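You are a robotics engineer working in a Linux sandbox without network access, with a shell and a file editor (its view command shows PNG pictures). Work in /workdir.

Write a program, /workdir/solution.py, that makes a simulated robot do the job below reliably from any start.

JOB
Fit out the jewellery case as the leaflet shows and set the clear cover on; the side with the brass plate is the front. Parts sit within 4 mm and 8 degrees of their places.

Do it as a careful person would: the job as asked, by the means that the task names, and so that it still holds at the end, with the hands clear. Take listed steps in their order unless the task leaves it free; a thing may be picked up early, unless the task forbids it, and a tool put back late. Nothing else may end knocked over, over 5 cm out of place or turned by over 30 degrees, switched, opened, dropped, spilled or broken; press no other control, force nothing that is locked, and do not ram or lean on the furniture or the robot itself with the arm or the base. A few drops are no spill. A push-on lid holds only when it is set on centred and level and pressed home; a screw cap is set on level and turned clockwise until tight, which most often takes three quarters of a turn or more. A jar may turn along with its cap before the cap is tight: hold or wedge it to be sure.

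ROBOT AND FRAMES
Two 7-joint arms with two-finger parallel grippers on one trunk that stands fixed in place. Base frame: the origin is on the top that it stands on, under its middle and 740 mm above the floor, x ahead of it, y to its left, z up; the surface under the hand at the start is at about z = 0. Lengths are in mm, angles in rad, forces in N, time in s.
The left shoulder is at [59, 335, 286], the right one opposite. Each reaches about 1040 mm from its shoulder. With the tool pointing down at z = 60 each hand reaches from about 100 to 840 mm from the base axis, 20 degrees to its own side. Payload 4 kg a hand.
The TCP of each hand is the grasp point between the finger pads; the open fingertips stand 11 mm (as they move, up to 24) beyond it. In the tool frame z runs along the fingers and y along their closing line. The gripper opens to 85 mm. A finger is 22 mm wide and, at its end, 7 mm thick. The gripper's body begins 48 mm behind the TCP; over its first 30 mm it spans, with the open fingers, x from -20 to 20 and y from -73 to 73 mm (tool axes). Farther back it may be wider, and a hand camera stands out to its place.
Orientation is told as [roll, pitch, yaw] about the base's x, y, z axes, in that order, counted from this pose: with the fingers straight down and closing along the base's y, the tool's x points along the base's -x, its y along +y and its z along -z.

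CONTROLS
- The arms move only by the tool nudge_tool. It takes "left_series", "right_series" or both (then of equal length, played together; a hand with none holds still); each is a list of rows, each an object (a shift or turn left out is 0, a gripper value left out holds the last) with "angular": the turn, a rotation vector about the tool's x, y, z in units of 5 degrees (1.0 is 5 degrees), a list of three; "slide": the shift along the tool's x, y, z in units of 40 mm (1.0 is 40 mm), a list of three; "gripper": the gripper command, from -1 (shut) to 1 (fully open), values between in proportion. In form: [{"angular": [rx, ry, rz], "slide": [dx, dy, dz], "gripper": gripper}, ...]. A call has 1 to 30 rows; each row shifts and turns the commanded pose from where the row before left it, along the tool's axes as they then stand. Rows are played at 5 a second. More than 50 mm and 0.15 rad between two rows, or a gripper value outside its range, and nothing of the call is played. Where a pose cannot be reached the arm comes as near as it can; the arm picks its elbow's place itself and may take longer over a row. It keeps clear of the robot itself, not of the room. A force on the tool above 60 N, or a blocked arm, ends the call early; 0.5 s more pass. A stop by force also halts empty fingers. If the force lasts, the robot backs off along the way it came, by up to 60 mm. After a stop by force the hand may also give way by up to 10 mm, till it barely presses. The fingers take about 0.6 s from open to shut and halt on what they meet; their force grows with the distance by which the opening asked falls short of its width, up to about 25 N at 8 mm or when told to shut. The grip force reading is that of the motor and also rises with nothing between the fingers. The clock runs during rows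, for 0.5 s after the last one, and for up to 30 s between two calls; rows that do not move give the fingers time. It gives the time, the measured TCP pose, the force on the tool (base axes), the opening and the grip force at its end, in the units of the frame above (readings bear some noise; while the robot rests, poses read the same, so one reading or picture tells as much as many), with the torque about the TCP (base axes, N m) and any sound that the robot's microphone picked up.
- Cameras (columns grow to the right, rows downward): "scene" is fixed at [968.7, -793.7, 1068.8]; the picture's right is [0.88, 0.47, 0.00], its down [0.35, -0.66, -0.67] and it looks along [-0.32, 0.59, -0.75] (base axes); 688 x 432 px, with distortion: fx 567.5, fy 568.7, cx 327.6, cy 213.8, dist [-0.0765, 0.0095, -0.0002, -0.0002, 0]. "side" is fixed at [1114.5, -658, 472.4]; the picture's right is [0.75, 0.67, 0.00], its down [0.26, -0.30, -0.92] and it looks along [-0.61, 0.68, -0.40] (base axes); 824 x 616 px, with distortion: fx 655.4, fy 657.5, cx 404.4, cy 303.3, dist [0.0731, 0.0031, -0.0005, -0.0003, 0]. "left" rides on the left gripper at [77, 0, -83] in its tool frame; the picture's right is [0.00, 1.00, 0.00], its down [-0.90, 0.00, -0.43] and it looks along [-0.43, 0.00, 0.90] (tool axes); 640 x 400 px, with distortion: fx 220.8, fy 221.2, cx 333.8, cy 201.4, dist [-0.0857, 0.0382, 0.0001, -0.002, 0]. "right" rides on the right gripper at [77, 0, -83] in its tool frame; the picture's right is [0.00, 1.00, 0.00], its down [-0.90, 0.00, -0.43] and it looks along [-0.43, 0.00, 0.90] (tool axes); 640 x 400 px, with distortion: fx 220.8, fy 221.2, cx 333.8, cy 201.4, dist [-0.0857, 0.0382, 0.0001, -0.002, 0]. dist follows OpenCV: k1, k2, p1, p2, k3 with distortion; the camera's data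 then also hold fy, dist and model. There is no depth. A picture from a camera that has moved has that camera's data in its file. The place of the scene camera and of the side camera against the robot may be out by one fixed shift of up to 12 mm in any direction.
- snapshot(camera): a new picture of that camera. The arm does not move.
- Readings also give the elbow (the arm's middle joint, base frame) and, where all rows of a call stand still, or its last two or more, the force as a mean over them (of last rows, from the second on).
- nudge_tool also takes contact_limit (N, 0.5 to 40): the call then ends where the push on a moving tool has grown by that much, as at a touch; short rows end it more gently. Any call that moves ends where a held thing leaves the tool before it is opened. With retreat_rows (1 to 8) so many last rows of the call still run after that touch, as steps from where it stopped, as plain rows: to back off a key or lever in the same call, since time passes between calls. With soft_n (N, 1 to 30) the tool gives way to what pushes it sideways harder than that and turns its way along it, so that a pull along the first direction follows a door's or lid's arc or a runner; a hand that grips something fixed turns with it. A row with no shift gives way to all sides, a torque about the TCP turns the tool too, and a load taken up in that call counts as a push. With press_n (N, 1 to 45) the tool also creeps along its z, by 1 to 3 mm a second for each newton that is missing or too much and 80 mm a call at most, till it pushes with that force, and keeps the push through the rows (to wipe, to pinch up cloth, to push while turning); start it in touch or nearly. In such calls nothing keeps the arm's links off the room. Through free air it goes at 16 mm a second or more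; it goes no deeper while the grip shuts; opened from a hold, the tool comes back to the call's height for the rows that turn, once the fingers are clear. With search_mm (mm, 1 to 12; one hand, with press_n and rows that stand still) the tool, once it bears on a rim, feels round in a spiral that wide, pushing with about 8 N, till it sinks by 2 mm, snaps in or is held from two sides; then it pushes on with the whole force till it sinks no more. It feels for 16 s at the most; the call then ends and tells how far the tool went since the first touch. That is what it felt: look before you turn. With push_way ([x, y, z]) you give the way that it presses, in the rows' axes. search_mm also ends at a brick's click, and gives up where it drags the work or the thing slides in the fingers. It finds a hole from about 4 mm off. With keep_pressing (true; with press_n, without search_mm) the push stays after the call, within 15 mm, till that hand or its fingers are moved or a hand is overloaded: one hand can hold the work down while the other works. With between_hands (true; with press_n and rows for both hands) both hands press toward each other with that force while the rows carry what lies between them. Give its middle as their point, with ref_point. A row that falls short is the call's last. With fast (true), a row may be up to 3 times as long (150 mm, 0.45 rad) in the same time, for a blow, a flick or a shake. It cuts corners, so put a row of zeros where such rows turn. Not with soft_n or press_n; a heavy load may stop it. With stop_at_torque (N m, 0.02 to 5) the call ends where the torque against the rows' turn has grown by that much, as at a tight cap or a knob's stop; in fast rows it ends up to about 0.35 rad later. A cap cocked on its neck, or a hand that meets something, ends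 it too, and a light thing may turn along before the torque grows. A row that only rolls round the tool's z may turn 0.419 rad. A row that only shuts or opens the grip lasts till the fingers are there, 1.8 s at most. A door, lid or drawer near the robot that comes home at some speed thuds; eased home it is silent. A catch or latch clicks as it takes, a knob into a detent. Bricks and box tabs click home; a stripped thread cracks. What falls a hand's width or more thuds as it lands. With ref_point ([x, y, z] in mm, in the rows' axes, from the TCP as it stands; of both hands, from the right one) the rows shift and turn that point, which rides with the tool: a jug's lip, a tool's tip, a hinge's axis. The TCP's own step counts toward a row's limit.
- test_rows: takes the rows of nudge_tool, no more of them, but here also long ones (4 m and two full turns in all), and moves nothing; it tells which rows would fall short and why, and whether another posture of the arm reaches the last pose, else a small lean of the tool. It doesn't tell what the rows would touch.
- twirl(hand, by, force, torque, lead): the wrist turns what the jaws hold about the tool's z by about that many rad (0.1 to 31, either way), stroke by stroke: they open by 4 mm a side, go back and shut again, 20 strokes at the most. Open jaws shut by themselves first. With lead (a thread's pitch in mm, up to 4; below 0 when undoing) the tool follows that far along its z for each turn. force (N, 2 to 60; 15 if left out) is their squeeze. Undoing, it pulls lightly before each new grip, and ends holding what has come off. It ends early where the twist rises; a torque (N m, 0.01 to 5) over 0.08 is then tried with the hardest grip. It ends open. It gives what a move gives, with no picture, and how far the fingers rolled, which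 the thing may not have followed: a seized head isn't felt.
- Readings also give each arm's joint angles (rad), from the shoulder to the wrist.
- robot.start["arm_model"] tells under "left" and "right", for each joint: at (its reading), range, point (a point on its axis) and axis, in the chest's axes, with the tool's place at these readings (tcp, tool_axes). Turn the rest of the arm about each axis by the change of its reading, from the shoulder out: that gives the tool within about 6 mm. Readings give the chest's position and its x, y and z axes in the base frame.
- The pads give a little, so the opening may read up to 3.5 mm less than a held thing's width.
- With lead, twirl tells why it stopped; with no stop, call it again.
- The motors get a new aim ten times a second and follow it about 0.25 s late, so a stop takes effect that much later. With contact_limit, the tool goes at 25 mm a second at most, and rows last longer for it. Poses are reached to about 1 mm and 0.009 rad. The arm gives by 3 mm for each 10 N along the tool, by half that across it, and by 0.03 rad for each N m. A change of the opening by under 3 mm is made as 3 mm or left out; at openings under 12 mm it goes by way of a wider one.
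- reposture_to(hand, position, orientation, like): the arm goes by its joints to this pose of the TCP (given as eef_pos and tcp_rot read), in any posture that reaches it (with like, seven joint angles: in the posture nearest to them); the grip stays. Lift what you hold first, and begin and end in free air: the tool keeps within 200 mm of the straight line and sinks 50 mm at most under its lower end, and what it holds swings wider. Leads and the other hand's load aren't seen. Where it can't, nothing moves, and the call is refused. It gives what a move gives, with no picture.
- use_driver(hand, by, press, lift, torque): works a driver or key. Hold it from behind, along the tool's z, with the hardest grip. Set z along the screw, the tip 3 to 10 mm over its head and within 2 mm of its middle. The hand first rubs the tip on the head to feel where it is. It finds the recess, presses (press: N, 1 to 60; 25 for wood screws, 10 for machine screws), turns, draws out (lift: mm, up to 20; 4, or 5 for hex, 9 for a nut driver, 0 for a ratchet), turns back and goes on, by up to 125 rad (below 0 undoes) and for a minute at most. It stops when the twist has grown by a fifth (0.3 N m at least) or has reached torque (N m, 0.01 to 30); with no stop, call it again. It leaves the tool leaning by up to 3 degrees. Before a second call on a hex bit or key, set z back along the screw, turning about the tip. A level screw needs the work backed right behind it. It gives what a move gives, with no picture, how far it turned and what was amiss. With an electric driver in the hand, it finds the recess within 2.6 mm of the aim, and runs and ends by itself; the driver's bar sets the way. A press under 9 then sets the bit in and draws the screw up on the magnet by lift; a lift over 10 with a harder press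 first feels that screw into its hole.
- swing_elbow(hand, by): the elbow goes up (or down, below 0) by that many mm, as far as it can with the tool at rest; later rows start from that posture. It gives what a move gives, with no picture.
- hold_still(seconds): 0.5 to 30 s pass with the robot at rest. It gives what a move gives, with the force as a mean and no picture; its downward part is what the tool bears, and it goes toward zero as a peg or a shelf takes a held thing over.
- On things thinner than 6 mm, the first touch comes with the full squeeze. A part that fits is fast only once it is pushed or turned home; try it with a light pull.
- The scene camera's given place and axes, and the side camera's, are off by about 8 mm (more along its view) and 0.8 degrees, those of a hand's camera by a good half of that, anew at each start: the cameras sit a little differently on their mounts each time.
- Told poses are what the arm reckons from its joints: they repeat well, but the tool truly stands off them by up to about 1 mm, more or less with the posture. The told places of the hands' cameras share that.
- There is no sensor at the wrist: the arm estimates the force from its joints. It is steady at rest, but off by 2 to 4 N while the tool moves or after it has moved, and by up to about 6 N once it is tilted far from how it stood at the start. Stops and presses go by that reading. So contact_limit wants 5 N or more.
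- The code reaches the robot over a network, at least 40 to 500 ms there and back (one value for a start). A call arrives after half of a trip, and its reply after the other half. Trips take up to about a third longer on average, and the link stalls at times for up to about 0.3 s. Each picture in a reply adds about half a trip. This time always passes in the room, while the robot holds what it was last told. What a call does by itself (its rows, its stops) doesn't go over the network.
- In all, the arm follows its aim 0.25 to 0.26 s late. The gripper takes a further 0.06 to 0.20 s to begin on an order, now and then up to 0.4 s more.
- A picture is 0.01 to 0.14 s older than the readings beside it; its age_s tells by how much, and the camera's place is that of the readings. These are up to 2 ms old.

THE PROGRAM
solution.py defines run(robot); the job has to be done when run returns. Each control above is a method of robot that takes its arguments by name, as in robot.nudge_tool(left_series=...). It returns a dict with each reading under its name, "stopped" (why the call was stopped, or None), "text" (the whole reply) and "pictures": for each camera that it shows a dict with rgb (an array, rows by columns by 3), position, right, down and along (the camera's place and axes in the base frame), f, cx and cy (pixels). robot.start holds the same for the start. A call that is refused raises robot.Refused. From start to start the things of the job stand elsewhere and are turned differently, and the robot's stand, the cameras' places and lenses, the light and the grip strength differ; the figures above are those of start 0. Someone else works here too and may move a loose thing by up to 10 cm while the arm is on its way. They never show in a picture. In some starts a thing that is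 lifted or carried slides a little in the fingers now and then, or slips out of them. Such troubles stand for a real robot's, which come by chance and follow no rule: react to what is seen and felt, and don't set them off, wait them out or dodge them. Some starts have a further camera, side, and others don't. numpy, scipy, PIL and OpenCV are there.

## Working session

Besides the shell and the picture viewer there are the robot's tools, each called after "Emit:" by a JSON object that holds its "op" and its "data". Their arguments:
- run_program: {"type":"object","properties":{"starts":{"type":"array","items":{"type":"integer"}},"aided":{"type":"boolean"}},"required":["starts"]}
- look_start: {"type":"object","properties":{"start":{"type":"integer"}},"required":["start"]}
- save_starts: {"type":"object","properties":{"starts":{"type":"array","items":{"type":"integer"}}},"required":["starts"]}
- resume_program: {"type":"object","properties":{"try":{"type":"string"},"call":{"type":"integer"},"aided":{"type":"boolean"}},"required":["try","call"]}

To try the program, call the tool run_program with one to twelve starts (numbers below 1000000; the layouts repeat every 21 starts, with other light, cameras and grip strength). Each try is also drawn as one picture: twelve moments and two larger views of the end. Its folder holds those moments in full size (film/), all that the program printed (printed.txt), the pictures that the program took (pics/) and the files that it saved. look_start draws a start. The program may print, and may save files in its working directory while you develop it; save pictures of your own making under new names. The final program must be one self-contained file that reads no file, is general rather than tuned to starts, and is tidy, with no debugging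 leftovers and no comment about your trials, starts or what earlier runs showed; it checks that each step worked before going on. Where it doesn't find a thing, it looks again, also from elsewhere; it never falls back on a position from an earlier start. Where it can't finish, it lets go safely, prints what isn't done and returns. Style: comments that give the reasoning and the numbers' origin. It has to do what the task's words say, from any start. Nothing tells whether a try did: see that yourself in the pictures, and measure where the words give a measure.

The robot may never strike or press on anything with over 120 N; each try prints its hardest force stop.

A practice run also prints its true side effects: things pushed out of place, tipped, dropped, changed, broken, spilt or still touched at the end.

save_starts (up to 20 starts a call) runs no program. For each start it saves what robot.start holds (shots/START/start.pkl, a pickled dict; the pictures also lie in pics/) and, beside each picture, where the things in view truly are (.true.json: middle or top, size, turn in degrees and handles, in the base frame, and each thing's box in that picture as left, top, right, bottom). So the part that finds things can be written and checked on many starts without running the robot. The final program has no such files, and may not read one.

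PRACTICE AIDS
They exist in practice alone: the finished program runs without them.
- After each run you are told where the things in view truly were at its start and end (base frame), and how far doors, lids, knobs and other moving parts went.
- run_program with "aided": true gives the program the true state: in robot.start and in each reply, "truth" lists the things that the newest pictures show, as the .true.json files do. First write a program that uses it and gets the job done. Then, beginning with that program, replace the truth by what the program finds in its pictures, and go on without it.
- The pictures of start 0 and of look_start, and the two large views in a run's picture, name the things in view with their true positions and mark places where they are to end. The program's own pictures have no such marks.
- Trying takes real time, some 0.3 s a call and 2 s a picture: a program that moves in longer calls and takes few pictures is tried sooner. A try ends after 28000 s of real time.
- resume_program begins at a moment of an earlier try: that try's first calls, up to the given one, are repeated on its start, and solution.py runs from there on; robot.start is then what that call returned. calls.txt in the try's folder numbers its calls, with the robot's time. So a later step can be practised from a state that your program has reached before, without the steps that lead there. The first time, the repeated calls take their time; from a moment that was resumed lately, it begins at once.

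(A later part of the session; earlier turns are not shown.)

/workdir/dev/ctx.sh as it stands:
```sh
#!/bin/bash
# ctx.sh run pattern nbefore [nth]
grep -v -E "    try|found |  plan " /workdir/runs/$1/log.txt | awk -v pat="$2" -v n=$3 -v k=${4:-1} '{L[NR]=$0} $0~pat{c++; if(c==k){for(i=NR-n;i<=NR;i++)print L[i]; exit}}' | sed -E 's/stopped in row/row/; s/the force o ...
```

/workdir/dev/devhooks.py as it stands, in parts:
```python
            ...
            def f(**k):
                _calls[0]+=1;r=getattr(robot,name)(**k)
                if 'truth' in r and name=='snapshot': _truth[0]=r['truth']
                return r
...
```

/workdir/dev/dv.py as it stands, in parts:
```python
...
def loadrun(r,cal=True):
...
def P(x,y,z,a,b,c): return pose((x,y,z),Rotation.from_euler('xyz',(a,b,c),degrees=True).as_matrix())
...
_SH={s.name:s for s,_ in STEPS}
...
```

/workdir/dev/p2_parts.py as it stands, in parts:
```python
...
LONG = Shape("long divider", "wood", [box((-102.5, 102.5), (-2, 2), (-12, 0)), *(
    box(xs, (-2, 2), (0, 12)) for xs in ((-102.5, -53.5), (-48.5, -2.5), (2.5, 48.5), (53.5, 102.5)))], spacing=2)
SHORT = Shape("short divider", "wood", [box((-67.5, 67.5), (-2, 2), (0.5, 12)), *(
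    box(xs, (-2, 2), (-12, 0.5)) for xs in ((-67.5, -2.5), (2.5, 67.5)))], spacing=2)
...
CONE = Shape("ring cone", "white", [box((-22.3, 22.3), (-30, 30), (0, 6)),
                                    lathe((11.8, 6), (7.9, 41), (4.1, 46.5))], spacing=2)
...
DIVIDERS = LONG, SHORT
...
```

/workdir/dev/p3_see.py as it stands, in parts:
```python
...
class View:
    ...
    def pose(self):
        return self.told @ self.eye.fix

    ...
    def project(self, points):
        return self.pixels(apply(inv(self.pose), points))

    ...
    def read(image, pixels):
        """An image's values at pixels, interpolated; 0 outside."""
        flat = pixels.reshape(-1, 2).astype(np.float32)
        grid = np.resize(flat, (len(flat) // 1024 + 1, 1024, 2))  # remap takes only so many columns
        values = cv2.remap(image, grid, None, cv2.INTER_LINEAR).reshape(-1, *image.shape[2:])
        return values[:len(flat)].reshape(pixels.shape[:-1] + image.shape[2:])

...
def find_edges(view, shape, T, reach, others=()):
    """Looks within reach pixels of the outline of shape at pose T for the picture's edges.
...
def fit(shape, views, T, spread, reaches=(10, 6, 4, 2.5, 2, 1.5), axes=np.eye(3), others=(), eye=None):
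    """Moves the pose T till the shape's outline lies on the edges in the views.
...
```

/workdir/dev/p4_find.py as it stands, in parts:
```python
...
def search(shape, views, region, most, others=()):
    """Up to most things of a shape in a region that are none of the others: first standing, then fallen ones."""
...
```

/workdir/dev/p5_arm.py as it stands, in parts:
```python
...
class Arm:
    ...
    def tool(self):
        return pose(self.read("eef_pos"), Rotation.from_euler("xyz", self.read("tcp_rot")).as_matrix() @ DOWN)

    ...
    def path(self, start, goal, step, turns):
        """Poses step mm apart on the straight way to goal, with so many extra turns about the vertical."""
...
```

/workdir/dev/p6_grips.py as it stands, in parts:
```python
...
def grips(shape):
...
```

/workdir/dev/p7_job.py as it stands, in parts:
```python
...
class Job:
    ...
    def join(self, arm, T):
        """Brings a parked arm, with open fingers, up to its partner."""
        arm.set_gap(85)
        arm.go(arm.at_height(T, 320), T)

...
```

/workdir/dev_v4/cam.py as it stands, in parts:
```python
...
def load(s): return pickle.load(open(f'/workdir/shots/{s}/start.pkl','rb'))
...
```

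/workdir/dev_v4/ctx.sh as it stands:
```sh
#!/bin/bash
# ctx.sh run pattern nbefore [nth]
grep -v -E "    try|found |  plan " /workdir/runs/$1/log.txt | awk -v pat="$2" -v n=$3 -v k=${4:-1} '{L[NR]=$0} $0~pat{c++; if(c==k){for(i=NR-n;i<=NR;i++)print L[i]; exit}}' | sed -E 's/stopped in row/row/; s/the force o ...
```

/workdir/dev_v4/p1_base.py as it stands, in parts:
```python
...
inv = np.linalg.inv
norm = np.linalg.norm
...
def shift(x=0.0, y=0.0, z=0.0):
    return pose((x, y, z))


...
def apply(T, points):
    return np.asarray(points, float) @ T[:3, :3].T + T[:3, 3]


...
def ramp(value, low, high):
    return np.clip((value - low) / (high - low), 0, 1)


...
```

```bash
cd /workdir; cat dev/dv.py | head -60; python3 - <<'P'
import pickle,sys,cv2,numpy as np
ims=[]
for r,k in (('023_start59',21),('023_start59',36),('023_start60',None),('023_start44',None)):
    d=pickle.load(open(f'runs/{r}/data.pkl','rb'))
    if k is None:
        import re
        L=open(f'runs/{r}/log.txt').read().splitlines()
        i=[j for j,l in enumerate(L) if 'refit' in l][1]
        k=int(L[i+1].split()[-1])
    p=d['pics'][k];im=p['rgb'][50:400,310:385,::-1]
    print(r,k,p['fix'][:3,3].round(2),p['cx'],p['cy'])
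    ims.append(cv2.resize((255*(im/255)**.8).astype(np.uint8),None,fx=3.2,fy=3.2,interpolation=cv2.INTER_CUBIC))
cv2.imwrite('v/a.jpg',np.hstack(ims))
P
```

```text
# dev helpers: load collected data as Views, draw overlays
import pickle,glob,os,sys,time
exec(''.join(open(f).read() for f in sorted(glob.glob('/workdir/dev/p[0-9]_*.py'))))
from mont import mont
np.set_printoptions(suppress=True,linewidth=200,precision=2)
RUNS=sorted(os.path.dirname(f).split('/')[-1] for f in glob.glob('/workdir/runs/009*/data.pkl'))
def tpose(t,dz=0): return shift(*t['centre'])@shift(z=dz)@turn(z=t['yaw']*DEG)
def loadrun(r,cal=True):
    d=pickle.load(open(f'/workdir/runs/{r}/data.pkl','rb'));eyes={'left':Eye(),'right':Eye()};V=[]
    for p in d['pics']:
        v=View(p,eyes[p['hand']],p['tool'],p['gap']);v.tag=p['tag'];v.hand=p['hand'];V.append(v)
    for p in d['pics']:
        if cal and 'fix' in p and abs(p['fix']-np.eye(4)).max()>0: eyes[p['hand']].fix=p['fix'];eyes[p['hand']].doubt=1.5
    f=f'/workdir/runs/{r}/cal.pkl'
    if cal and os.path.exists(f):
        c=pickle.load(open(f,'rb'))
        for h in eyes: eyes[h].fix=c[h];eyes[h].doubt=1.5
    return V,eyes,d['truth']
def draw(v,items,z=2,crop=None,gam=.8,mask=False,reach=2):
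    im=(255*(v.rgb/255)**gam)[:,:,::-1].astype(np.uint8)
    if mask:
        g=np.stack(np.meshgrid(np.arange(640.),np.arange(400.)),-1);im[~v.free(g),1]+=50
    x0=y0=0
    if crop:
        sh,T=items[0];q=v.project(apply(T,(sh.low+sh.high)/2));x0=int(np.clip(q[0]-crop[0]/2,0,640-crop[0]));y0=int(np.clip(q[1]-crop[1]/2,0,400-crop[1]));im=im[y0:y0+crop[1],x0:x0+crop[0]]
    im=cv2.resize(im,None,fx=z,fy=z,interpolation=cv2.INTER_CUBIC)
    for sh,T in items:
        P,n,off,st=find_edges(v,sh,T,reach);q=v.project(apply(T,sh.points[P]))
        for a,o,s in zip(q,off,st):
            a=((a-[x0,y0]+.5)*z).astype(int);cv2.circle(im,tuple(a.tolist()),1 if z>2 else 0,(0,255,0) if s>5 and abs(o)<1 else (0,0,255),-1)
    return im

def note(*a): pass
def show(*a): pass
def P(x,y,z,a,b,c): return pose((x,y,z),Rotation.from_euler('xyz',(a,b,c),degrees=True).as_matrix())
def F(a): return '<%.1f %.1f %.1f|%.1f %.1f %.1f>'%(*a[:3,3],*Rotation.from_matrix(a[:3,:3]).as_euler('xyz',degrees=True))
def true(*a): return ''
_SH={s.name:s for s,_ in STEPS}
def fakejob(run,call):
    st=pickle.load(open(f'/workdir/runs/{run}/ck.pkl','rb'))[call]
    class R: start=dict(st['start'],**{f'{s}_{k}':[400,0,300] for s in ('left','right') for k in ('eef_pos','tcp_rot')})
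    job=Job(R);job.case=Thing(CASE,st['case']);job.back=st['back'];job.baskets=[Thing(BASKET,T) for T in st.get('baskets',[])];job.loose=[Thing(_SH[n],T) for n,T in st['loose']];job.seated=[(_SH[n],T) for n,T in st['seated']]
    return job
023_start59 21 [-5.69 -1.59 14.46] 333.8 201.4
023_start59 36 [-5.69 -1.59 14.46] 333.8 201.4
023_start60 21 [-1.52  5.64 -2.01] 333.8 201.4
023_start44 23 [ 1.99  1.15 -3.39] 333.8 201.4
```

View /workdir/v/a.jpg

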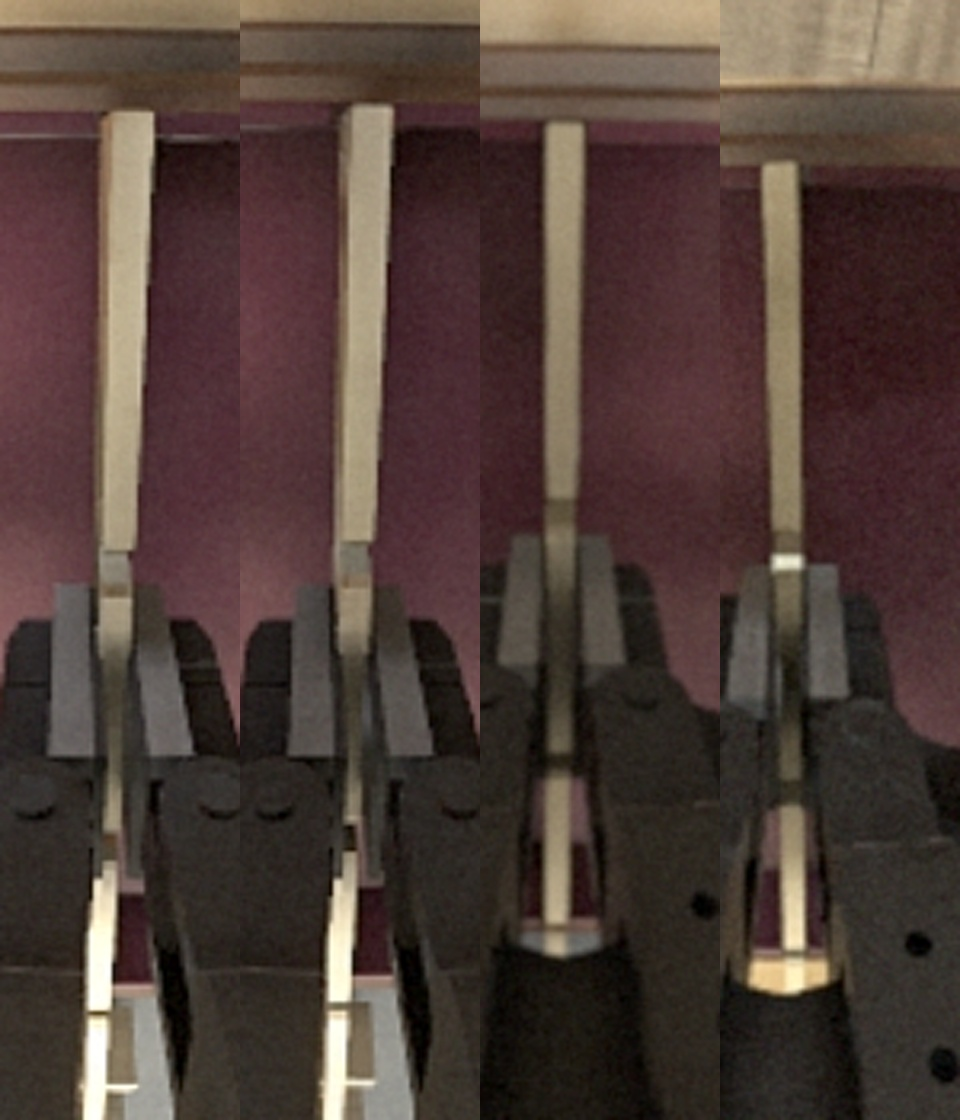

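```bash
cd /workdir; dev/ctx.sh 023_start59 TROUBLE 16 4 200 | grep -v pic; echo; dev/ctx.sh 023_start26 TROUBLE 18 1 200 | grep -v pic; grep "found long" runs/023_start26/log.txt; grep -h -A8 "gripped long" runs/01[5679]_*/log.txt | grep -c gripped; for r in runs/01[5679]_* ; do awk -v r=$r '/gripped long/{p=1} /inserted/{if(p)printf "%s ", $6; p=0}' $r/log.txt; echo -n "| "; done
```

```text
280 893s case 0.86 <-0.4 -0.2 0.7|-0.0 -0.0 0.1> ERR(0 0 0|-0 tilt 0/0)
280 893s refit <-0.0 0.6 -0.0|0.0 -0.0 0.0> 0.92
280 893s miss <-0.3 0.6 10.9|0.1 0.0 0.1> ERR(1 -0 0|-0 tilt 0/0)
282 897s case 0.84 <-0.1 0.4 -0.3|-0.0 -0.0 0.0> ERR(-0 0 0|-0 tilt 0/0)
282 898s refit <0.0 0.9 -0.0|0.0 -0.0 0.0> 0.93
282 898s miss <-0.3 0.6 0.1|0.1 0.1 0.1> ERR(0 -0 0|-0 tilt 0/0)
283 908s STOP row 21 (left hand): TOUCH <549.4 178.0 49.2|179.8 0.3 -88.2> 4.20 [ 0.1 -1.3 0.1] [394.9 385.9 534. ]
283 908s inserted, short by 8.61 0.00 [-1 0] [ 0.1 -1.3 0.1] 4.20
296 933s case 0.82 <-0.0 0.0 0.2|0.1 -0.0 0.0> ERR(-0 0 0|-0 tilt 0/0)
296 933s check 0.53 0.40 <-2.2 -0.6 -0.0|0.0 -0.0 0.3> ERR(0 0 -12|0 tilt 0/7)
296 933s TROUBLE the long divider does not sit in its place

85 285s gripped long divider 4.00 31.2 <445.1 491.6 34.1|179.7 -0.2 90.1> [ 1.1 -0.6 0.7]
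86 288s in hand 0.99 moved <-0.1 0.1 -0.0|0.0 -0.0 -0.0> ERR(-0 1 -0|-0 tilt 0/0)
93 319s case 0.82 <-0.2 0.1 0.4|-0.1 -0.0 0.0> ERR(-0 1 0|-0 tilt 0/0)
93 319s refit <0.0 -0.4 0.0|0.0 -0.0 0.1> 0.86
93 319s miss <0.3 -0.6 11.4|0.1 0.1 0.1> ERR(0 -0 -0|-0 tilt 0/0)
95 322s case 0.83 <0.1 0.1 -0.2|-0.0 -0.0 0.0> ERR(-0 1 0|-0 tilt 0/0)
95 322s refit <0.0 -0.7 0.0|0.0 -0.0 0.1> 0.96
95 322s miss <0.4 -0.3 -0.2|0.1 0.0 0.1> ERR(0 -1 -0|-0 tilt 0/0)
96 331s STOP row 22 (left hand): TOUCH <558.3 167.2 49.1|179.7 0.0 -84.3> 4.00 [-0.1 -1.6 0.5] [366.8 297. 571. ]
96 331s inserted, short by 8.57 0.00 [0 0] [-0.1 -1.6 0.5] 4.00
109 351s case 0.78 <-0.1 0.1 0.1|0.3 -0.1 -0.1> ERR(-0 1 0|-0 tilt 0/0)
109 351s check 0.50 0.40 <-1.1 -0.5 -0.0|0.0 -0.0 0.1> ERR(0 1 -12|-0 tilt 0/7)
109 351s TROUBLE the long divider does not sit in its place
71 244s found long divider <443.3 466.6 20.0|7.1 -0.6 90.0> ERR(-2 2 2|-0 tilt 7/0)
149 514s found long divider <556.3 195.0 38.9|-6.8 -7.9 95.8> ERR(1 2 2|-0 tilt 10/7)
36
-0.61 | -0.28 | -0.41 | -0.90 | -0.58 | -0.39 | | | -0.72 | | -0.67 | | | | -0.67 | | | | -0.86 | -0.90 | 0.16 | -1.09 | 16.78 | -0.33 | -0.60 | -0.82 | 18.01 18.07 25.63 24.80 24.16 -0.88 | 1.51 | -0.56 | -0.65 | -1.02 | 0.32 | 
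```

```bash
cd /workdir; cat > dev/t50.py <<'P'
from dv import *
import re
import matplotlib; matplotlib.use('Agg')
P
python3 -c "import matplotlib" 2>&1; cat > dev/t50.py <<'P'
# lateral profile of a held divider's near top face, in tool y (mm), against the dark lining
from dv import *
import re
for r in sys.argv[1:]:
    V,eyes,_=loadrun(r);L=open(f'/workdir/runs/{r}/log.txt').read().splitlines()
    print(r)
    for i,l in enumerate(L):
        if 'gripped long' in l or 'gripped short' in l: sh=LONG if 'long' in l else SHORT;n=0
        elif 'gripped' in l: sh=None
        if 'refit' in l:
            n+=1
            if n!=2: continue
            v=V[int(L[i+1].split()[-1])];g=[g for g in grips(sh) if g.seats and inv(g.T)[0,3]*(1 if sh is LONG else -1)<0 or 0]
            held=inv(grips(sh)[0].T)
            top=apply(held,(0,0,12))[2];xe=apply(held,[(sh.high[0],0,0),(-sh.high[0],0,0)])[:,0].max()
            out=[]
            for xs in (np.linspace(xe-20,xe-6,12),np.linspace(22,36,12)):
                y=np.arange(-5,5.01,.1);X,Y=np.meshgrid(xs,y)
                px=v.project(apply(v.tool,np.stack([X,Y,0*X+top],-1)));pr=v.read(v.rgb,px).mean(1)[:,1]
                d=np.gradient(pr);a=[(y[k].round(1),int(d[k]*10)) for k in range(1,len(y)-1) if abs(d[k])>1.5 and abs(d[k])>=abs(d[k-1]) and abs(d[k])>abs(d[k+1])]
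                out.append(' '.join('%.1f:%d'%t for t in a))
            res=next((m.split()[5] for m in L[i:] if 'inserted' in m),'')
            print('  ',sh.name[:5],'cam y %.1f'%apply(inv(v.tool),v.pose[:3,3])[1],'|',out[0],'|',out[1],'|',res)
P
cd dev; python3 t50.py 023_start{59,26,28,44,53,60,3}
```

```text
Traceback (most recent call last):
  File "<string>", line 1, in <module>
    import matplotlib
ModuleNotFoundError: No module named 'matplotlib'
023_start59
   long  cam y -6.2 | -3.5:114 -2.4:110 0.8:17 1.7:-242 | -3.3:45 -2.6:95 1.7:-120 | 17.28
   long  cam y -6.3 | -3.5:84 -2.5:142 0.7:15 1.6:-223 | -3.4:87 -2.5:24 -2.1:17 1.7:-102 | 18.27
   long  cam y -6.2 | -3.3:68 -2.3:133 0.9:19 1.8:-213 | -3.5:80 -2.4:37 1.8:-117 | 8.61
023_start26
   long  cam y -1.5 | -1.7:102 2.5:-96 2.7:-95 | -2.1:15 -1.6:54 -1.1:25 2.5:-57 | 8.57
   long  cam y -1.9 | -2.3:111 1.9:-100 2.1:-100 | -2.8:16 -2.2:58 -1.8:23 1.9:-59 | -0.28
   short cam y -2.5 | -3.5:60 -3.1:147 -2.6:50 1.1:-132 | -4.0:-22 -3.1:91 -2.4:41 1.4:-62 | -0.49
   short cam y -2.9 | -3.3:146 -2.5:18 0.8:-135 | -3.2:92 1.1:-74 | 0.24
   short cam y -2.1 | -3.1:69 -2.7:161 1.4:-142 | -3.7:-15 -3.2:20 -2.7:95 -2.1:41 1.8:-69 | -0.38
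023_start28
   long  cam y 0.6 | -2.4:72 -2.0:60 2.0:-85 | -2.6:46 -2.1:42 1.5:-43 2.0:-51 | -0.52
   short cam y 1.1 | -2.1:111 -1.2:25 2.5:-104 | -3.0:15 -2.5:50 -1.9:49 1.4:-25 2.0:-51 2.3:-54 2.5:-55 | 9.40
   short cam y 1.6 | -1.7:119 2.4:-76 2.8:-106 | -1.9:57 -1.4:59 -1.0:23 2.4:-52 2.6:-52 2.8:-54 | -0.39
   short cam y 1.1 | -2.0:130 -1.6:112 -1.2:29 2.4:-125 | -3.0:19 -2.4:62 -2.0:63 -1.4:26 1.4:-31 1.9:-63 2.4:-70 | 0.48
023_start44
   long  cam y 2.5 | -1.5:92 -1.3:92 2.9:-121 | -1.6:79 2.5:-84 3.5:-33 | -0.51
   short cam y 1.7 | -1.4:220 2.6:-171 | -1.8:96 -0.7:31 2.0:-19 2.6:-150 | -0.24
   short cam y 1.6 | -1.4:226 2.6:-172 3.0:-125 | -1.7:104 -0.8:23 2.0:-19 2.6:-139 3.1:-36 | -0.22
   short cam y 2.2 | -0.9:190 3.1:-176 | -1.3:100 -0.7:51 2.5:-17 3.0:-136 3.6:-41 | -0.08
023_start53
   long  cam y -4.1 | -3.6:18 -2.8:59 1.8:-67 | -3.1:49 -2.5:19 1.8:-37 | -0.64
   short cam y 4.2 | -2.2:126 2.3:-77 | -2.2:63 2.0:-58 | -0.33
   short cam y 4.3 | -2.2:155 2.1:-99 | -2.2:98 1.8:-82 | -0.03
   short cam y 3.6 | -2.8:124 1.7:-91 | -2.9:66 1.3:-59 | -0.70
023_start60
   long  cam y -1.2 | -3.1:43 -2.7:99 2.0:-89 | -2.6:56 -2.2:54 2.0:-50 2.2:-50 | -0.34
   short cam y -0.7 | -1.2:181 3.0:-163 3.4:-121 | -2.6:-20 -2.2:-22 -1.1:81 -0.6:83 3.0:-67 3.4:-52 3.9:-33 | -1.02
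   short cam y -0.7 | -1.3:210 2.9:-219 | -2.8:-15 -1.9:27 -1.4:91 -1.2:91 -1.0:89 -0.7:91 2.1:-20 2.6:-93 2.8:-94 3.8:-24 | 9.70
   short cam y -0.7 | -1.2:204 2.9:-179 | -1.8:21 -1.2:64 -0.7:63 2.9:-62 | -0.53
023_start3
   long  cam y -1.5 | -2.5:112 -2.0:118 2.1:-113 | -2.9:36 -2.3:60 -1.7:54 1.9:-74 | -0.34
   short cam y -0.6 | -2.1:22 -1.1:127 3.1:-130 | -1.2:64 -0.9:64 2.8:-83 | -0.58
   short cam y -0.6 | -2.2:15 -1.8:98 -1.4:106 3.0:-112 | -1.7:43 -1.3:44 -1.0:43 2.7:-62 | -0.70
   short cam y -0.4 | -1.9:23 -1.0:135 3.3:-140 | -1.8:19 -1.4:68 -1.0:68 -0.7:65 3.0:-82 | -0.24
```

```bash
cd /workdir; grep -h -B2 -A4 searched runs/023_*/log.txt | grep -v pic | cut -c1-170; dev/ctx.sh 023_start60 TROUBLE 36 1 170 | grep -v -E "pic|STOP"
```

```text
132 365s STOP stopped in row 23 (left hand): the force on the tool changed by as much as was asked <565.3 184.2 57.5|-179.7 0.3 0.7> 4.00 [ 1.9 -0.8 -0.1] [340.9 225.1 58
132 365s   inserted, short by 9.40 0.00 [0 0] [ 1.9 -0.8 -0.1] 4.00
134 401s   searched, short by -0.80 0.00 [-4.9  1.6  4.1]
147 423s   case 0.80 <0.5 1.3 -0.1|-0.0 -0.0 0.0> ERR(2 -1 -0|-0 tilt 0/0)
147 424s   check 0.94 0.97 <0.2 -0.3 0.0|0.0 0.0 0.0> ERR(1 -1 -0|-0 tilt 0/0)
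--
169 500s STOP stopped in row 22 (left hand): the force on the tool changed by as much as was asked <451.6 -100.9 58.8|-179.7 0.3 -1.1> 4.20 [ 0.4 -0.4  0.1] [262.1  70.1 
169 500s   inserted, short by 9.70 0.00 [0 0] [ 0.4 -0.4  0.1] 4.20
171 534s   searched, short by -1.90 0.00 [4.1 0.3 2.4]
184 565s   case 0.90 <-0.2 -0.3 -0.0|-0.0 -0.0 0.0> ERR(-1 -1 0|-0 tilt 0/0)
184 565s   check 0.98 0.99 <-0.1 -0.4 -0.0|0.0 0.0 -0.0> ERR(-0 0 1|-0 tilt 0/0)
367 1068s ==== 8 ring cone
377 1088s inspect ring cone <526.7 -392.1 7.2|0.2 -0.2 0.6> 0.78 was <526.6 -392.0 6.0|0.0 -0.0 0.2> ERR(1 2 0|-0 tilt 0/0)
381 1096s gripped ring cone 20.50 21.5 <526.1 -392.4 53.7|-179.6 -0.2 0.6> [ 0.2 -0.3 0.5]
382 1097s in hand 0.68 moved <-2.5 1.1 0.0|0.0 -0.0 -0.3> ERR(-2 2 0|0 tilt 0/0)
387 1108s case 0.87 <0.4 0.0 0.0|-0.1 -0.1 0.0> ERR(-1 2 0|-0 tilt 0/0)
387 1108s miss <-0.3 -0.3 11.8|0.3 -0.1 -0.3> ERR(-2 -2 0|-0 tilt 0/0)
389 1112s case 0.90 <-0.1 -0.0 -0.1|0.0 -0.0 -0.0> ERR(-1 2 0|-0 tilt 0/0)
389 1112s miss <-0.8 0.6 -0.4|0.3 -0.0 0.2> ERR(-1 -1 1|0 tilt 0/0)
390 1118s inserted, short by 24.99 0.00 [0 0] [-0.6 -0.4 1. ] 20.50
392 1125s inserted, short by 22.89 0.00 [0 1] [ 0. -0.1 0.1] 20.10
394 1131s inserted, short by 22.79 0.00 [1 0] [-1.6 -1.4 1.6] 20.10
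396 1139s inserted, short by 20.09 0.00 [-1 0] [ 0.4 0.3 -0.6] 20.10
398 1145s inserted, short by 29.49 0.00 [0 -1] [-0.6 -0.7 0.6] 20.10
400 1152s inserted, short by 20.39 0.00 [1 1] [-1.5 -0.5 -0.9] 20.10
402 1162s inserted, short by 11.49 0.00 [-1 1] [-0.4 -2.1 0.2] 19.80
404 1174s inserted, short by 15.39 0.00 [1 -1] [-2.6 -1.1 1.1] 19.80
406 1186s inserted, short by 12.89 0.00 [-1 -1] [-3.4 -1.9 0.4] 19.80
409 1193s TROUBLE the ring cone did not go in
```

```bash
cd /workdir; grep -A2 -E "gripped ring cone" runs/023_start60/log.txt | cut -c1-150; grep -h -A1 "gripped ring cone" runs/0{16,17,19,23}_*/log.txt | grep "in hand" | cut -d' ' -f5-; grep -h -A14 "gripped ring cone" runs/023_start60/log.txt | grep -E "miss" | cut -c1-120
```

```text
381 1096s gripped ring cone 20.50 21.5 <526.1 -392.4 53.7|-179.6 -0.2 0.6> [ 0.2 -0.3  0.5]
382 1097s   in hand 0.68 moved <-2.5 1.1 0.0|0.0 -0.0 -0.3> ERR(-2 2 0|0 tilt 0/0)
382 1097s     pic s076 view 91
--
461 1334s gripped ring cone 20.10 22.3 <557.3 -391.0 53.8|179.9 0.1 1.4> [0.  0.1 0.2]
462 1336s   in hand 0.62 moved <2.2 -0.7 -0.0|-0.0 0.0 -0.6> ERR(-2 2 1|1 tilt 0/0)
462 1336s     pic s083 view 106
--
541 1560s gripped ring cone 20.10 21.2 <586.0 -389.8 54.1|180.0 0.4 1.3> [-0.4 -0.1  0.4]
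542 1561s   in hand 0.71 moved <2.1 -1.0 0.0|-0.0 0.0 0.6> ERR(-2 2 0|1 tilt 0/0)
542 1561s     pic s090 view 121
--
620 1764s gripped ring cone 20.50 21.7 <622.9 -389.2 53.5|180.0 -0.1 4.6> [-0.2 -0.7  0.4]
621 1765s   in hand 0.57 moved <-2.2 1.0 -0.0|-0.0 -0.0 -0.2> ERR(-2 2 0|0 tilt 0/0)
621 1765s     pic s097 view 136
in hand 0.77 moved <-2.8 -0.3 0.0|-0.0 -0.0 -0.1> ERR(-2 0 0|0 tilt 0/0)
in hand 0.93 moved <0.6 -0.6 0.0|0.0 0.0 0.5> ERR(-1 -0 -1|1 tilt 0/0)
in hand 0.65 moved <-2.7 1.1 0.0|-0.0 -0.0 -0.0> ERR(-3 1 1|0 tilt 0/1)
in hand 0.59 moved <-1.0 1.1 -0.0|-0.0 -0.0 0.4> ERR(1 -2 0|0 tilt 0/0)
in hand 0.78 moved <0.4 -0.5 0.0|0.0 0.0 -0.0> ERR(-1 0 1|0 tilt 0/0)
in hand 0.88 moved <0.1 -0.4 -0.0|-0.0 0.0 -0.3> ERR(1 1 0|-0 tilt 0/0)
in hand 0.53 moved <-2.2 -0.7 -0.0|-0.0 -0.0 0.2> ERR(-3 -1 1|0 tilt 0/0)
in hand 0.62 moved <-2.4 1.2 0.0|-0.0 -0.0 0.3> ERR(-3 1 1|0 tilt 0/1)
in hand 0.94 moved <-0.5 -0.3 0.0|-0.0 0.0 -0.2> ERR(-0 -0 1|-0 tilt 0/0)
in hand 0.69 moved <-2.1 0.4 -0.0|-0.0 -0.0 -0.0> ERR(-3 1 0|0 tilt 0/0)
in hand 0.91 moved <0.6 0.3 0.0|-0.0 -0.0 0.2> ERR(0 1 0|0 tilt 0/0)
in hand 0.92 moved <-0.1 -0.0 -0.0|-0.0 0.0 0.1> ERR(1 1 0|0 tilt 0/0)
in hand 0.92 moved <-0.2 0.1 -0.0|-0.0 0.0 -0.4> ERR(0 0 0|-0 tilt 0/0)
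in hand 0.89 moved <-0.5 0.2 0.0|-0.0 0.0 0.2> ERR(0 1 1|-0 tilt 0/0)
in hand 0.93 moved <-0.3 -0.1 -0.0|-0.0 -0.0 0.2> ERR(1 0 1|0 tilt 0/0)
in hand 0.73 moved <-2.7 0.1 -0.0|0.0 -0.0 -0.1> ERR(-2 -0 0|0 tilt 0/0)
in hand 0.88 moved <0.3 -0.3 0.0|0.0 0.0 -0.0> ERR(0 1 -1|0 tilt 0/0)
in hand 0.98 moved <-0.3 0.7 -0.0|-0.0 0.0 0.9> ERR(0 0 -1|1 tilt 0/0)
in hand 0.60 moved <-3.1 0.2 0.0|0.0 0.0 0.7> ERR(-3 0 1|0 tilt 0/0)
in hand 0.92 moved <-0.4 -0.6 -0.0|-0.0 -0.0 -0.2> ERR(0 -1 0|-0 tilt 0/0)
in hand 0.58 moved <-2.3 -0.6 -0.0|-0.0 -0.0 0.1> ERR(-2 -0 0|-0 tilt 0/0)
in hand 0.71 moved <-1.1 1.6 -0.0|-0.0 0.0 0.6> ERR(-1 1 1|0 tilt 0/0)
in hand 0.87 moved <-1.2 -0.1 -0.0|0.0 -0.0 -0.1> ERR(-0 -1 1|-0 tilt 0/0)
in hand 0.80 moved <-1.2 0.3 0.0|-0.0 -0.0 -0.7> ERR(0 -0 1|-1 tilt 0/1)
in hand 0.69 moved <-1.0 -0.2 0.0|0.0 -0.0 0.5> ERR(0 -1 1|0 tilt 0/0)
in hand 0.71 moved <-0.6 0.1 -0.0|-0.0 -0.0 0.4> ERR(0 -0 1|-0 tilt 0/0)
in hand 0.73 moved <-0.8 -0.1 0.0|0.0 -0.0 0.2> ERR(0 -1 1|0 tilt 0/0)
in hand 0.64 moved <-0.7 -0.3 -0.0|0.0 -0.0 0.6> ERR(0 -1 1|1 tilt 0/0)
in hand 0.90 moved <-0.4 -0.0 0.0|0.0 -0.0 0.1> ERR(1 0 0|-0 tilt 0/0)
in hand 0.96 moved <-0.1 0.4 0.0|-0.0 -0.0 0.7> ERR(0 1 -1|1 tilt 0/0)
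in hand 0.96 moved <0.3 0.4 0.0|0.0 0.0 0.1> ERR(1 0 0|0 tilt 0/0)
in hand 0.63 moved <-0.3 -0.5 -0.0|0.0 0.0 0.5> ERR(-0 -1 1|0 tilt 0/0)
in hand 0.68 moved <-2.5 1.1 0.0|0.0 -0.0 -0.3> ERR(-2 2 0|0 tilt 0/0)
in hand 0.62 moved <2.2 -0.7 -0.0|-0.0 0.0 -0.6> ERR(-2 2 1|1 tilt 0/0)
in hand 0.71 moved <2.1 -1.0 0.0|-0.0 0.0 0.6> ERR(-2 2 0|1 tilt 0/0)
in hand 0.57 moved <-2.2 1.0 -0.0|-0.0 -0.0 -0.2> ERR(-2 2 0|0 tilt 0/0)
387 1108s   miss <-0.3 -0.3 11.8|0.3 -0.1 -0.3> ERR(-2 -2 0|-0 tilt 0/0)
389 1112s   miss <-0.8 0.6 -0.4|0.3 -0.0 0.2> ERR(-1 -1 1|0 tilt 0/0)
467 1346s   miss <0.1 -1.4 12.4|-0.2 0.0 0.2> ERR(-1 -1 2|0 tilt 0/0)
469 1350s   miss <-0.0 -1.0 -0.7|-0.1 0.0 0.1> ERR(-1 -1 1|-0 tilt 0/0)
547 1570s   miss <0.5 -1.3 12.5|-0.1 -0.1 0.1> ERR(-1 -1 1|1 tilt 0/0)
549 1574s   miss <0.4 -0.8 -1.0|-0.1 -0.1 0.0> ERR(-2 -1 0|1 tilt 0/0)
626 1774s   miss <0.4 0.1 11.5|-0.1 -0.0 0.3> ERR(-2 -1 1|0 tilt 0/1)
628 1777s   miss <-0.8 0.1 -0.3|-0.1 -0.0 0.1> ERR(-1 -1 1|0 tilt 0/1)
```

```bash
cd /workdir; python3 - <<'P'
import cv2,numpy as np
a=cv2.imread('runs/023_start60/s076.jpg')[260:660,440:900];b=cv2.imread('runs/023_start60/s083.jpg')[260:660,440:900]
cv2.imwrite('v/a.jpg',cv2.resize(np.hstack([a,b]),None,fx=1.4,fy=1.4))
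P
```

```text
(no output)
```

View /workdir/v/a.jpg

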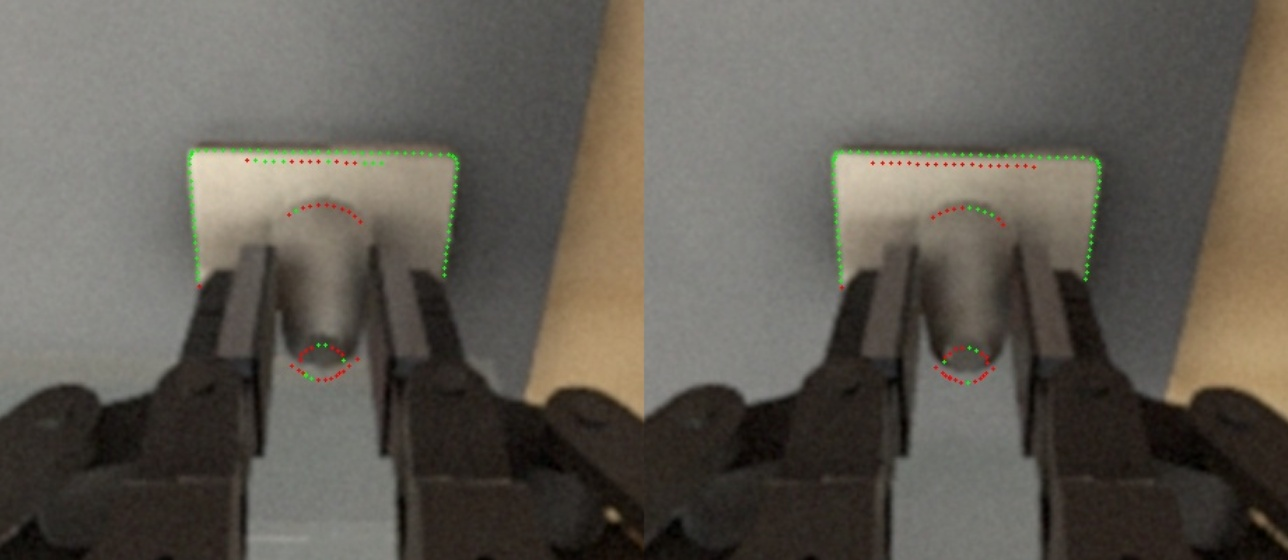

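```bash
cd /workdir/dev; cat > t51.py <<'P'
# in-hand fits: strategies against the truth
from dv import *
import re,glob
def parse(s): 
    m=re.search(r'<(\S+) (\S+) (\S+)\|(\S+) (\S+) (\S+)>',s);return P(*map(float,m.groups()))
def sharp(v,sh,T):
    _,_,o,s=find_edges(v,sh,T,1.5);return (ramp(s,0,25)*np.exp(-o**2)).sum()/max(len(o),25)
NM={'cover':'case cover'}
res=collections.defaultdict(list)
for r in sorted(os.path.basename(f) for f in glob.glob('/workdir/runs/0*') if re.search('/0(16|17|19|23)_',f)):
    if not os.path.exists(f'/workdir/runs/{r}/data.pkl'): continue
    V,eyes,_=loadrun(r);d=pickle.load(open(f'/workdir/runs/{r}/data.pkl','rb'));L=open(f'/workdir/runs/{r}/log.txt').read().splitlines()
    for i,l in enumerate(L):
        if ' inspect ' in l: sh=_SH[re.search(r'inspect (.*?) <',l)[1]];T0=parse(l)
        if ' again ' in l: T0=parse(l)
        if 'in hand' in l and sh not in DIVIDERS and 'view' in L[i+1]:
            k=int(L[i+1].split()[-1]);v=V[k];tr=d['pics'][k]['truth']
            if not tr: continue
            ax=v.tool[:3,:3];c=shift(*ax[:,1]*(ax[:,1]@(v.tool-T0)[:3,3]))@T0
            t=min((t for t in tr if t['name']==NM.get(sh.name,sh.name)),key=lambda t:norm(apply(c,sh.middle)-t['centre']))
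            sp=(0.001,0.001,0.03,1,2,0.02)
            fits=[fit(sh,[v],c,sp,re_,ax) for re_ in ((4,2.5,2,1.5),(2.5,2,1.5),(1.5,1.5))]
            ms=[fit(sh,[v],shift(*ax@(x,y,0))@c,sp,(2,1.5),ax) for x in (-1.5,0,1.5) for y in (-1,1)]
            out=[c]+[f[0] for f in fits]+[max(fits[::2],key=lambda f:f[1])[0],max(ms,key=lambda f:f[1])[0],max(ms,key=lambda f:sharp(v,sh,f[0]))[0]]
            e=[(apply(T,sh.middle)-t['centre'])@ax[:,:2] for T in out];res[sh.name].append(e)
            if sh is CONE: print(r,' '.join('(%.1f %.1f)'%tuple(x) for x in e),' '.join('%.2f'%f[1] for f in fits))
    del V,d
for n,e in res.items():
    e=np.array(e);print(n,len(e));print('  mean',e.mean(0).T.round(2).tolist());print('  rms ',np.sqrt((e**2).mean(0)).T.round(2).tolist());print('  max ',abs(e).max(0).T.round(1).tolist())
P
time python3 t51.py
```

```text
Traceback (most recent call last):
  File "/workdir/dev/t51.py", line 14, in <module>
    if ' inspect ' in l: sh=_SH[re.search(r'inspect (.*?) <',l)[1]];T0=parse(l)
                            ^^^
NameError: name '_SH' is not defined

real	0m0.945s
user	0m0.840s
sys	0m0.284s
```

```bash
cd /workdir/dev; sed -i 's/^from dv import \*/from dv import *\nfrom dv import _SH/' t51.py; time python3 t51.py
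```

```text
016_start44 (0.5 -0.4) (-2.3 -0.1) (0.3 -0.1) (0.3 -0.1) (0.3 -0.1) (0.3 -0.1) (0.3 -0.1) 0.77 0.95 0.96
016_start45 (0.8 0.3) (0.1 0.9) (0.1 0.9) (0.1 0.9) (0.1 0.9) (0.0 0.9) (0.0 0.9) 0.92 0.92 0.91
016_start46 (-0.4 0.1) (-3.2 -1.1) (-0.5 -1.1) (-0.5 -1.1) (-0.5 -1.1) (-0.5 -1.1) (-0.5 -1.1) 0.66 0.93 0.94
016_start48 (-0.4 -0.4) (-1.6 0.7) (-0.1 0.4) (-0.1 0.4) (-0.1 0.4) (-0.1 0.5) (-0.1 0.5) 0.59 0.82 0.83
016_start50 (-0.3 0.3) (-0.6 -0.4) (-0.6 -0.4) (-0.6 -0.4) (-0.6 -0.4) (-0.6 -0.4) (-0.6 -0.4) 0.78 0.77 0.78
016_start51 (0.9 -0.3) (0.7 -0.8) (0.7 -0.8) (0.7 -0.8) (0.7 -0.8) (0.7 -0.8) (0.7 -0.8) 0.88 0.88 0.88
016_start56 (-0.7 0.3) (-2.9 1.1) (-0.5 1.1) (-0.5 1.1) (-0.5 1.1) (-0.5 1.1) (-0.5 1.1) 0.53 0.91 0.92
016_start62 (-0.5 0.6) (-2.9 -0.6) (-0.3 -0.6) (-0.3 -0.5) (-0.3 -0.5) (-0.3 -0.6) (-0.3 -0.6) 0.62 0.92 0.91
017_start22 (0.2 -0.0) (-0.4 0.2) (-0.4 0.2) (-0.4 0.2) (-0.4 0.2) (-0.4 0.2) (-0.4 0.2) 0.94 0.94 0.94
017_start33 (-1.2 0.1) (-3.3 -0.6) (-0.7 -0.6) (-0.7 -0.6) (-0.7 -0.6) (-0.7 -0.6) (-0.7 -0.6) 0.68 0.91 0.91
017_start59 (-0.5 0.2) (-0.7 -0.3) (-0.7 -0.3) (-0.7 -0.3) (-0.7 -0.3) (-0.7 -0.3) (-0.7 -0.3) 0.91 0.91 0.90
017_start59 (-0.5 -0.2) (-0.5 -0.5) (-0.5 -0.5) (-0.5 -0.5) (-0.5 -0.5) (-0.5 -0.5) (-0.5 -0.5) 0.92 0.92 0.93
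017_start59 (-0.2 -0.1) (-0.2 -0.5) (-0.2 -0.5) (-0.1 -0.5) (-0.2 -0.5) (-0.2 -0.5) (-0.2 -0.5) 0.92 0.92 0.92
017_start59 (-1.0 0.5) (-0.8 -0.0) (-0.8 -0.0) (-0.8 -0.1) (-0.8 -0.0) (-0.8 -0.1) (-0.8 -0.1) 0.90 0.90 0.89
017_start59 (-0.2 -0.3) (-0.3 -0.7) (-0.3 -0.7) (-0.3 -0.7) (-0.3 -0.7) (-0.3 -0.7) (-0.3 -0.7) 0.93 0.93 0.93
019_start22 (0.5 0.3) (0.5 0.3) (0.6 0.3) (0.6 0.3) (0.5 0.3) (0.6 0.3) (0.6 0.3) 0.90 0.89 0.89
019_start26 (-1.0 -0.6) (-1.3 -0.5) (-1.3 -0.5) (-1.3 -0.5) (-1.3 -0.5) (-1.4 -0.5) (-1.3 -0.5) 0.88 0.88 0.88
019_start3 (0.5 -0.6) (-0.3 -0.4) (-0.3 -0.4) (-0.2 -0.5) (-0.3 -0.4) (-0.3 -0.5) (-0.3 -0.5) 0.98 0.98 0.98
019_start33 (-0.4 0.1) (-3.5 -0.2) (-0.9 -0.3) (-0.9 -0.3) (-0.9 -0.3) (-0.9 -0.2) (-0.9 -0.3) 0.61 0.91 0.93
019_start44 (0.6 -0.1) (0.2 0.5) (0.2 0.5) (0.2 0.5) (0.2 0.5) (0.2 0.5) (0.2 0.5) 0.93 0.92 0.92
019_start53 (-0.1 -0.5) (-2.5 0.3) (0.0 0.2) (0.0 0.2) (0.0 0.2) (0.0 0.2) (0.0 0.2) 0.58 0.85 0.84
019_start53 (-0.0 -0.7) (-1.6 0.2) (0.4 -0.2) (0.4 -0.2) (-1.6 0.2) (-1.7 0.2) (-1.7 0.2) 0.70 0.66 0.65
019_start53 (0.1 -0.2) (0.2 1.0) (0.2 1.0) (0.2 0.9) (0.2 0.9) (0.4 0.9) (0.4 0.9) 0.86 0.86 0.88
019_start53 (0.5 -0.9) (0.2 0.2) (0.2 0.2) (0.3 0.2) (0.3 0.2) (0.2 0.2) (0.2 0.2) 0.80 0.80 0.82
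019_start53 (0.4 -0.3) (0.7 0.6) (0.7 0.6) (0.7 0.5) (0.7 0.5) (-1.7 0.5) (-1.7 0.5) 0.68 0.67 0.69
019_start53 (0.7 -0.6) (0.5 0.2) (0.5 0.2) (0.5 0.2) (0.5 0.2) (0.5 0.2) (-1.8 0.2) 0.71 0.71 0.71
019_start53 (0.5 -0.4) (0.7 0.4) (0.7 0.4) (0.7 0.4) (0.7 0.4) (0.7 0.4) (-1.5 0.4) 0.73 0.73 0.74
019_start53 (0.2 -0.4) (0.5 0.4) (0.5 0.4) (0.5 0.4) (0.5 0.4) (0.8 0.4) (-1.9 0.3) 0.62 0.62 0.64
019_start59 (-0.4 -0.4) (-0.5 -0.6) (-0.5 -0.6) (-0.5 -0.6) (-0.5 -0.6) (-0.5 -0.7) (-0.5 -0.7) 0.90 0.90 0.90
023_start26 (-0.9 -0.5) (-1.3 -0.4) (-1.3 -0.4) (-1.3 -0.4) (-1.3 -0.4) (-1.3 -0.4) (-1.3 -0.4) 0.96 0.96 0.96
023_start44 (1.0 -0.5) (0.6 -0.0) (0.6 -0.0) (0.6 -0.0) (0.6 -0.0) (0.6 -0.1) (0.6 -0.1) 0.96 0.96 0.96
023_start53 (0.2 -0.0) (-2.1 0.5) (0.3 0.5) (0.3 0.5) (0.3 0.5) (0.3 0.5) (0.3 0.5) 0.54 0.84 0.85
023_start60 (0.6 -0.8) (-1.9 -1.8) (0.4 -1.8) (0.4 -1.8) (0.4 -1.8) (0.4 -1.8) (0.4 -1.8) 0.69 0.81 0.81
023_start60 (0.7 -0.8) (-1.5 -1.7) (0.7 -1.6) (0.7 -1.6) (0.7 -1.6) (0.8 -1.6) (0.7 -1.6) 0.62 0.83 0.83
023_start60 (0.4 -1.2) (-1.7 -2.2) (0.3 -2.2) (0.3 -2.2) (0.3 -2.2) (0.3 -2.2) (0.3 -2.2) 0.74 0.88 0.87
023_start60 (0.8 -0.7) (-1.4 -1.8) (0.6 -1.8) (0.7 -1.7) (0.7 -1.7) (0.6 -1.8) (0.6 -1.8) 0.57 0.84 0.84
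ring roll 157
  mean [[0.02, -0.4, -0.38, -0.31, -0.36, -0.38, -0.4], [0.0, 0.24, 0.16, 0.13, 0.21, 0.24, 0.25]]
  rms  [[0.77, 0.93, 0.91, 0.87, 0.92, 0.99, 1.03], [0.46, 0.82, 0.8, 0.71, 0.81, 0.86, 0.88]]
  max  [[2.1, 2.7, 2.7, 2.6, 2.6, 2.6, 2.8], [1.1, 1.9, 1.9, 1.7, 1.8, 2.1, 2.0]]
watch pillow 39
  mean [[-0.12, -0.48, -0.42, -0.35, -0.48, -0.48, -0.51], [-0.15, -0.23, -0.17, -0.22, -0.16, -0.14, -0.59]]
  rms  [[0.91, 0.96, 1.0, 1.04, 0.96, 0.95, 0.99], [0.39, 1.4, 0.66, 0.59, 1.34, 1.47, 1.59]]
  max  [[1.9, 2.1, 2.1, 2.1, 2.1, 2.2, 2.1], [1.0, 4.0, 1.8, 1.8, 4.0, 3.0, 3.0]]
ring cone 36
  mean [[0.04, -0.95, -0.05, -0.05, -0.11, -0.16, -0.37], [-0.25, -0.22, -0.23, -0.23, -0.22, -0.23, -0.23]]
  rms  [[0.6, 1.58, 0.58, 0.58, 0.64, 0.71, 0.85], [0.49, 0.81, 0.8, 0.79, 0.79, 0.8, 0.8]]
  max  [[1.2, 3.5, 1.3, 1.3, 1.6, 1.7, 1.9], [1.2, 2.2, 2.2, 2.2, 2.2, 2.2, 2.2]]
cover 20
  mean [[0.32, 0.3, 0.34, 0.36, 0.31, 0.19, 0.22], [-0.15, -0.28, -0.1, -0.05, -0.16, -0.3, -0.23]]
  rms  [[0.72, 0.75, 0.8, 0.67, 0.76, 0.72, 0.72], [0.52, 0.91, 0.65, 0.65, 0.77, 1.12, 1.3]]
  max  [[1.6, 2.1, 2.1, 1.3, 2.1, 2.1, 2.1], [1.1, 2.2, 1.2, 1.7, 1.8, 2.3, 2.3]]
real	0m26.378s
user	0m21.059s
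sys	0m4.203s
```

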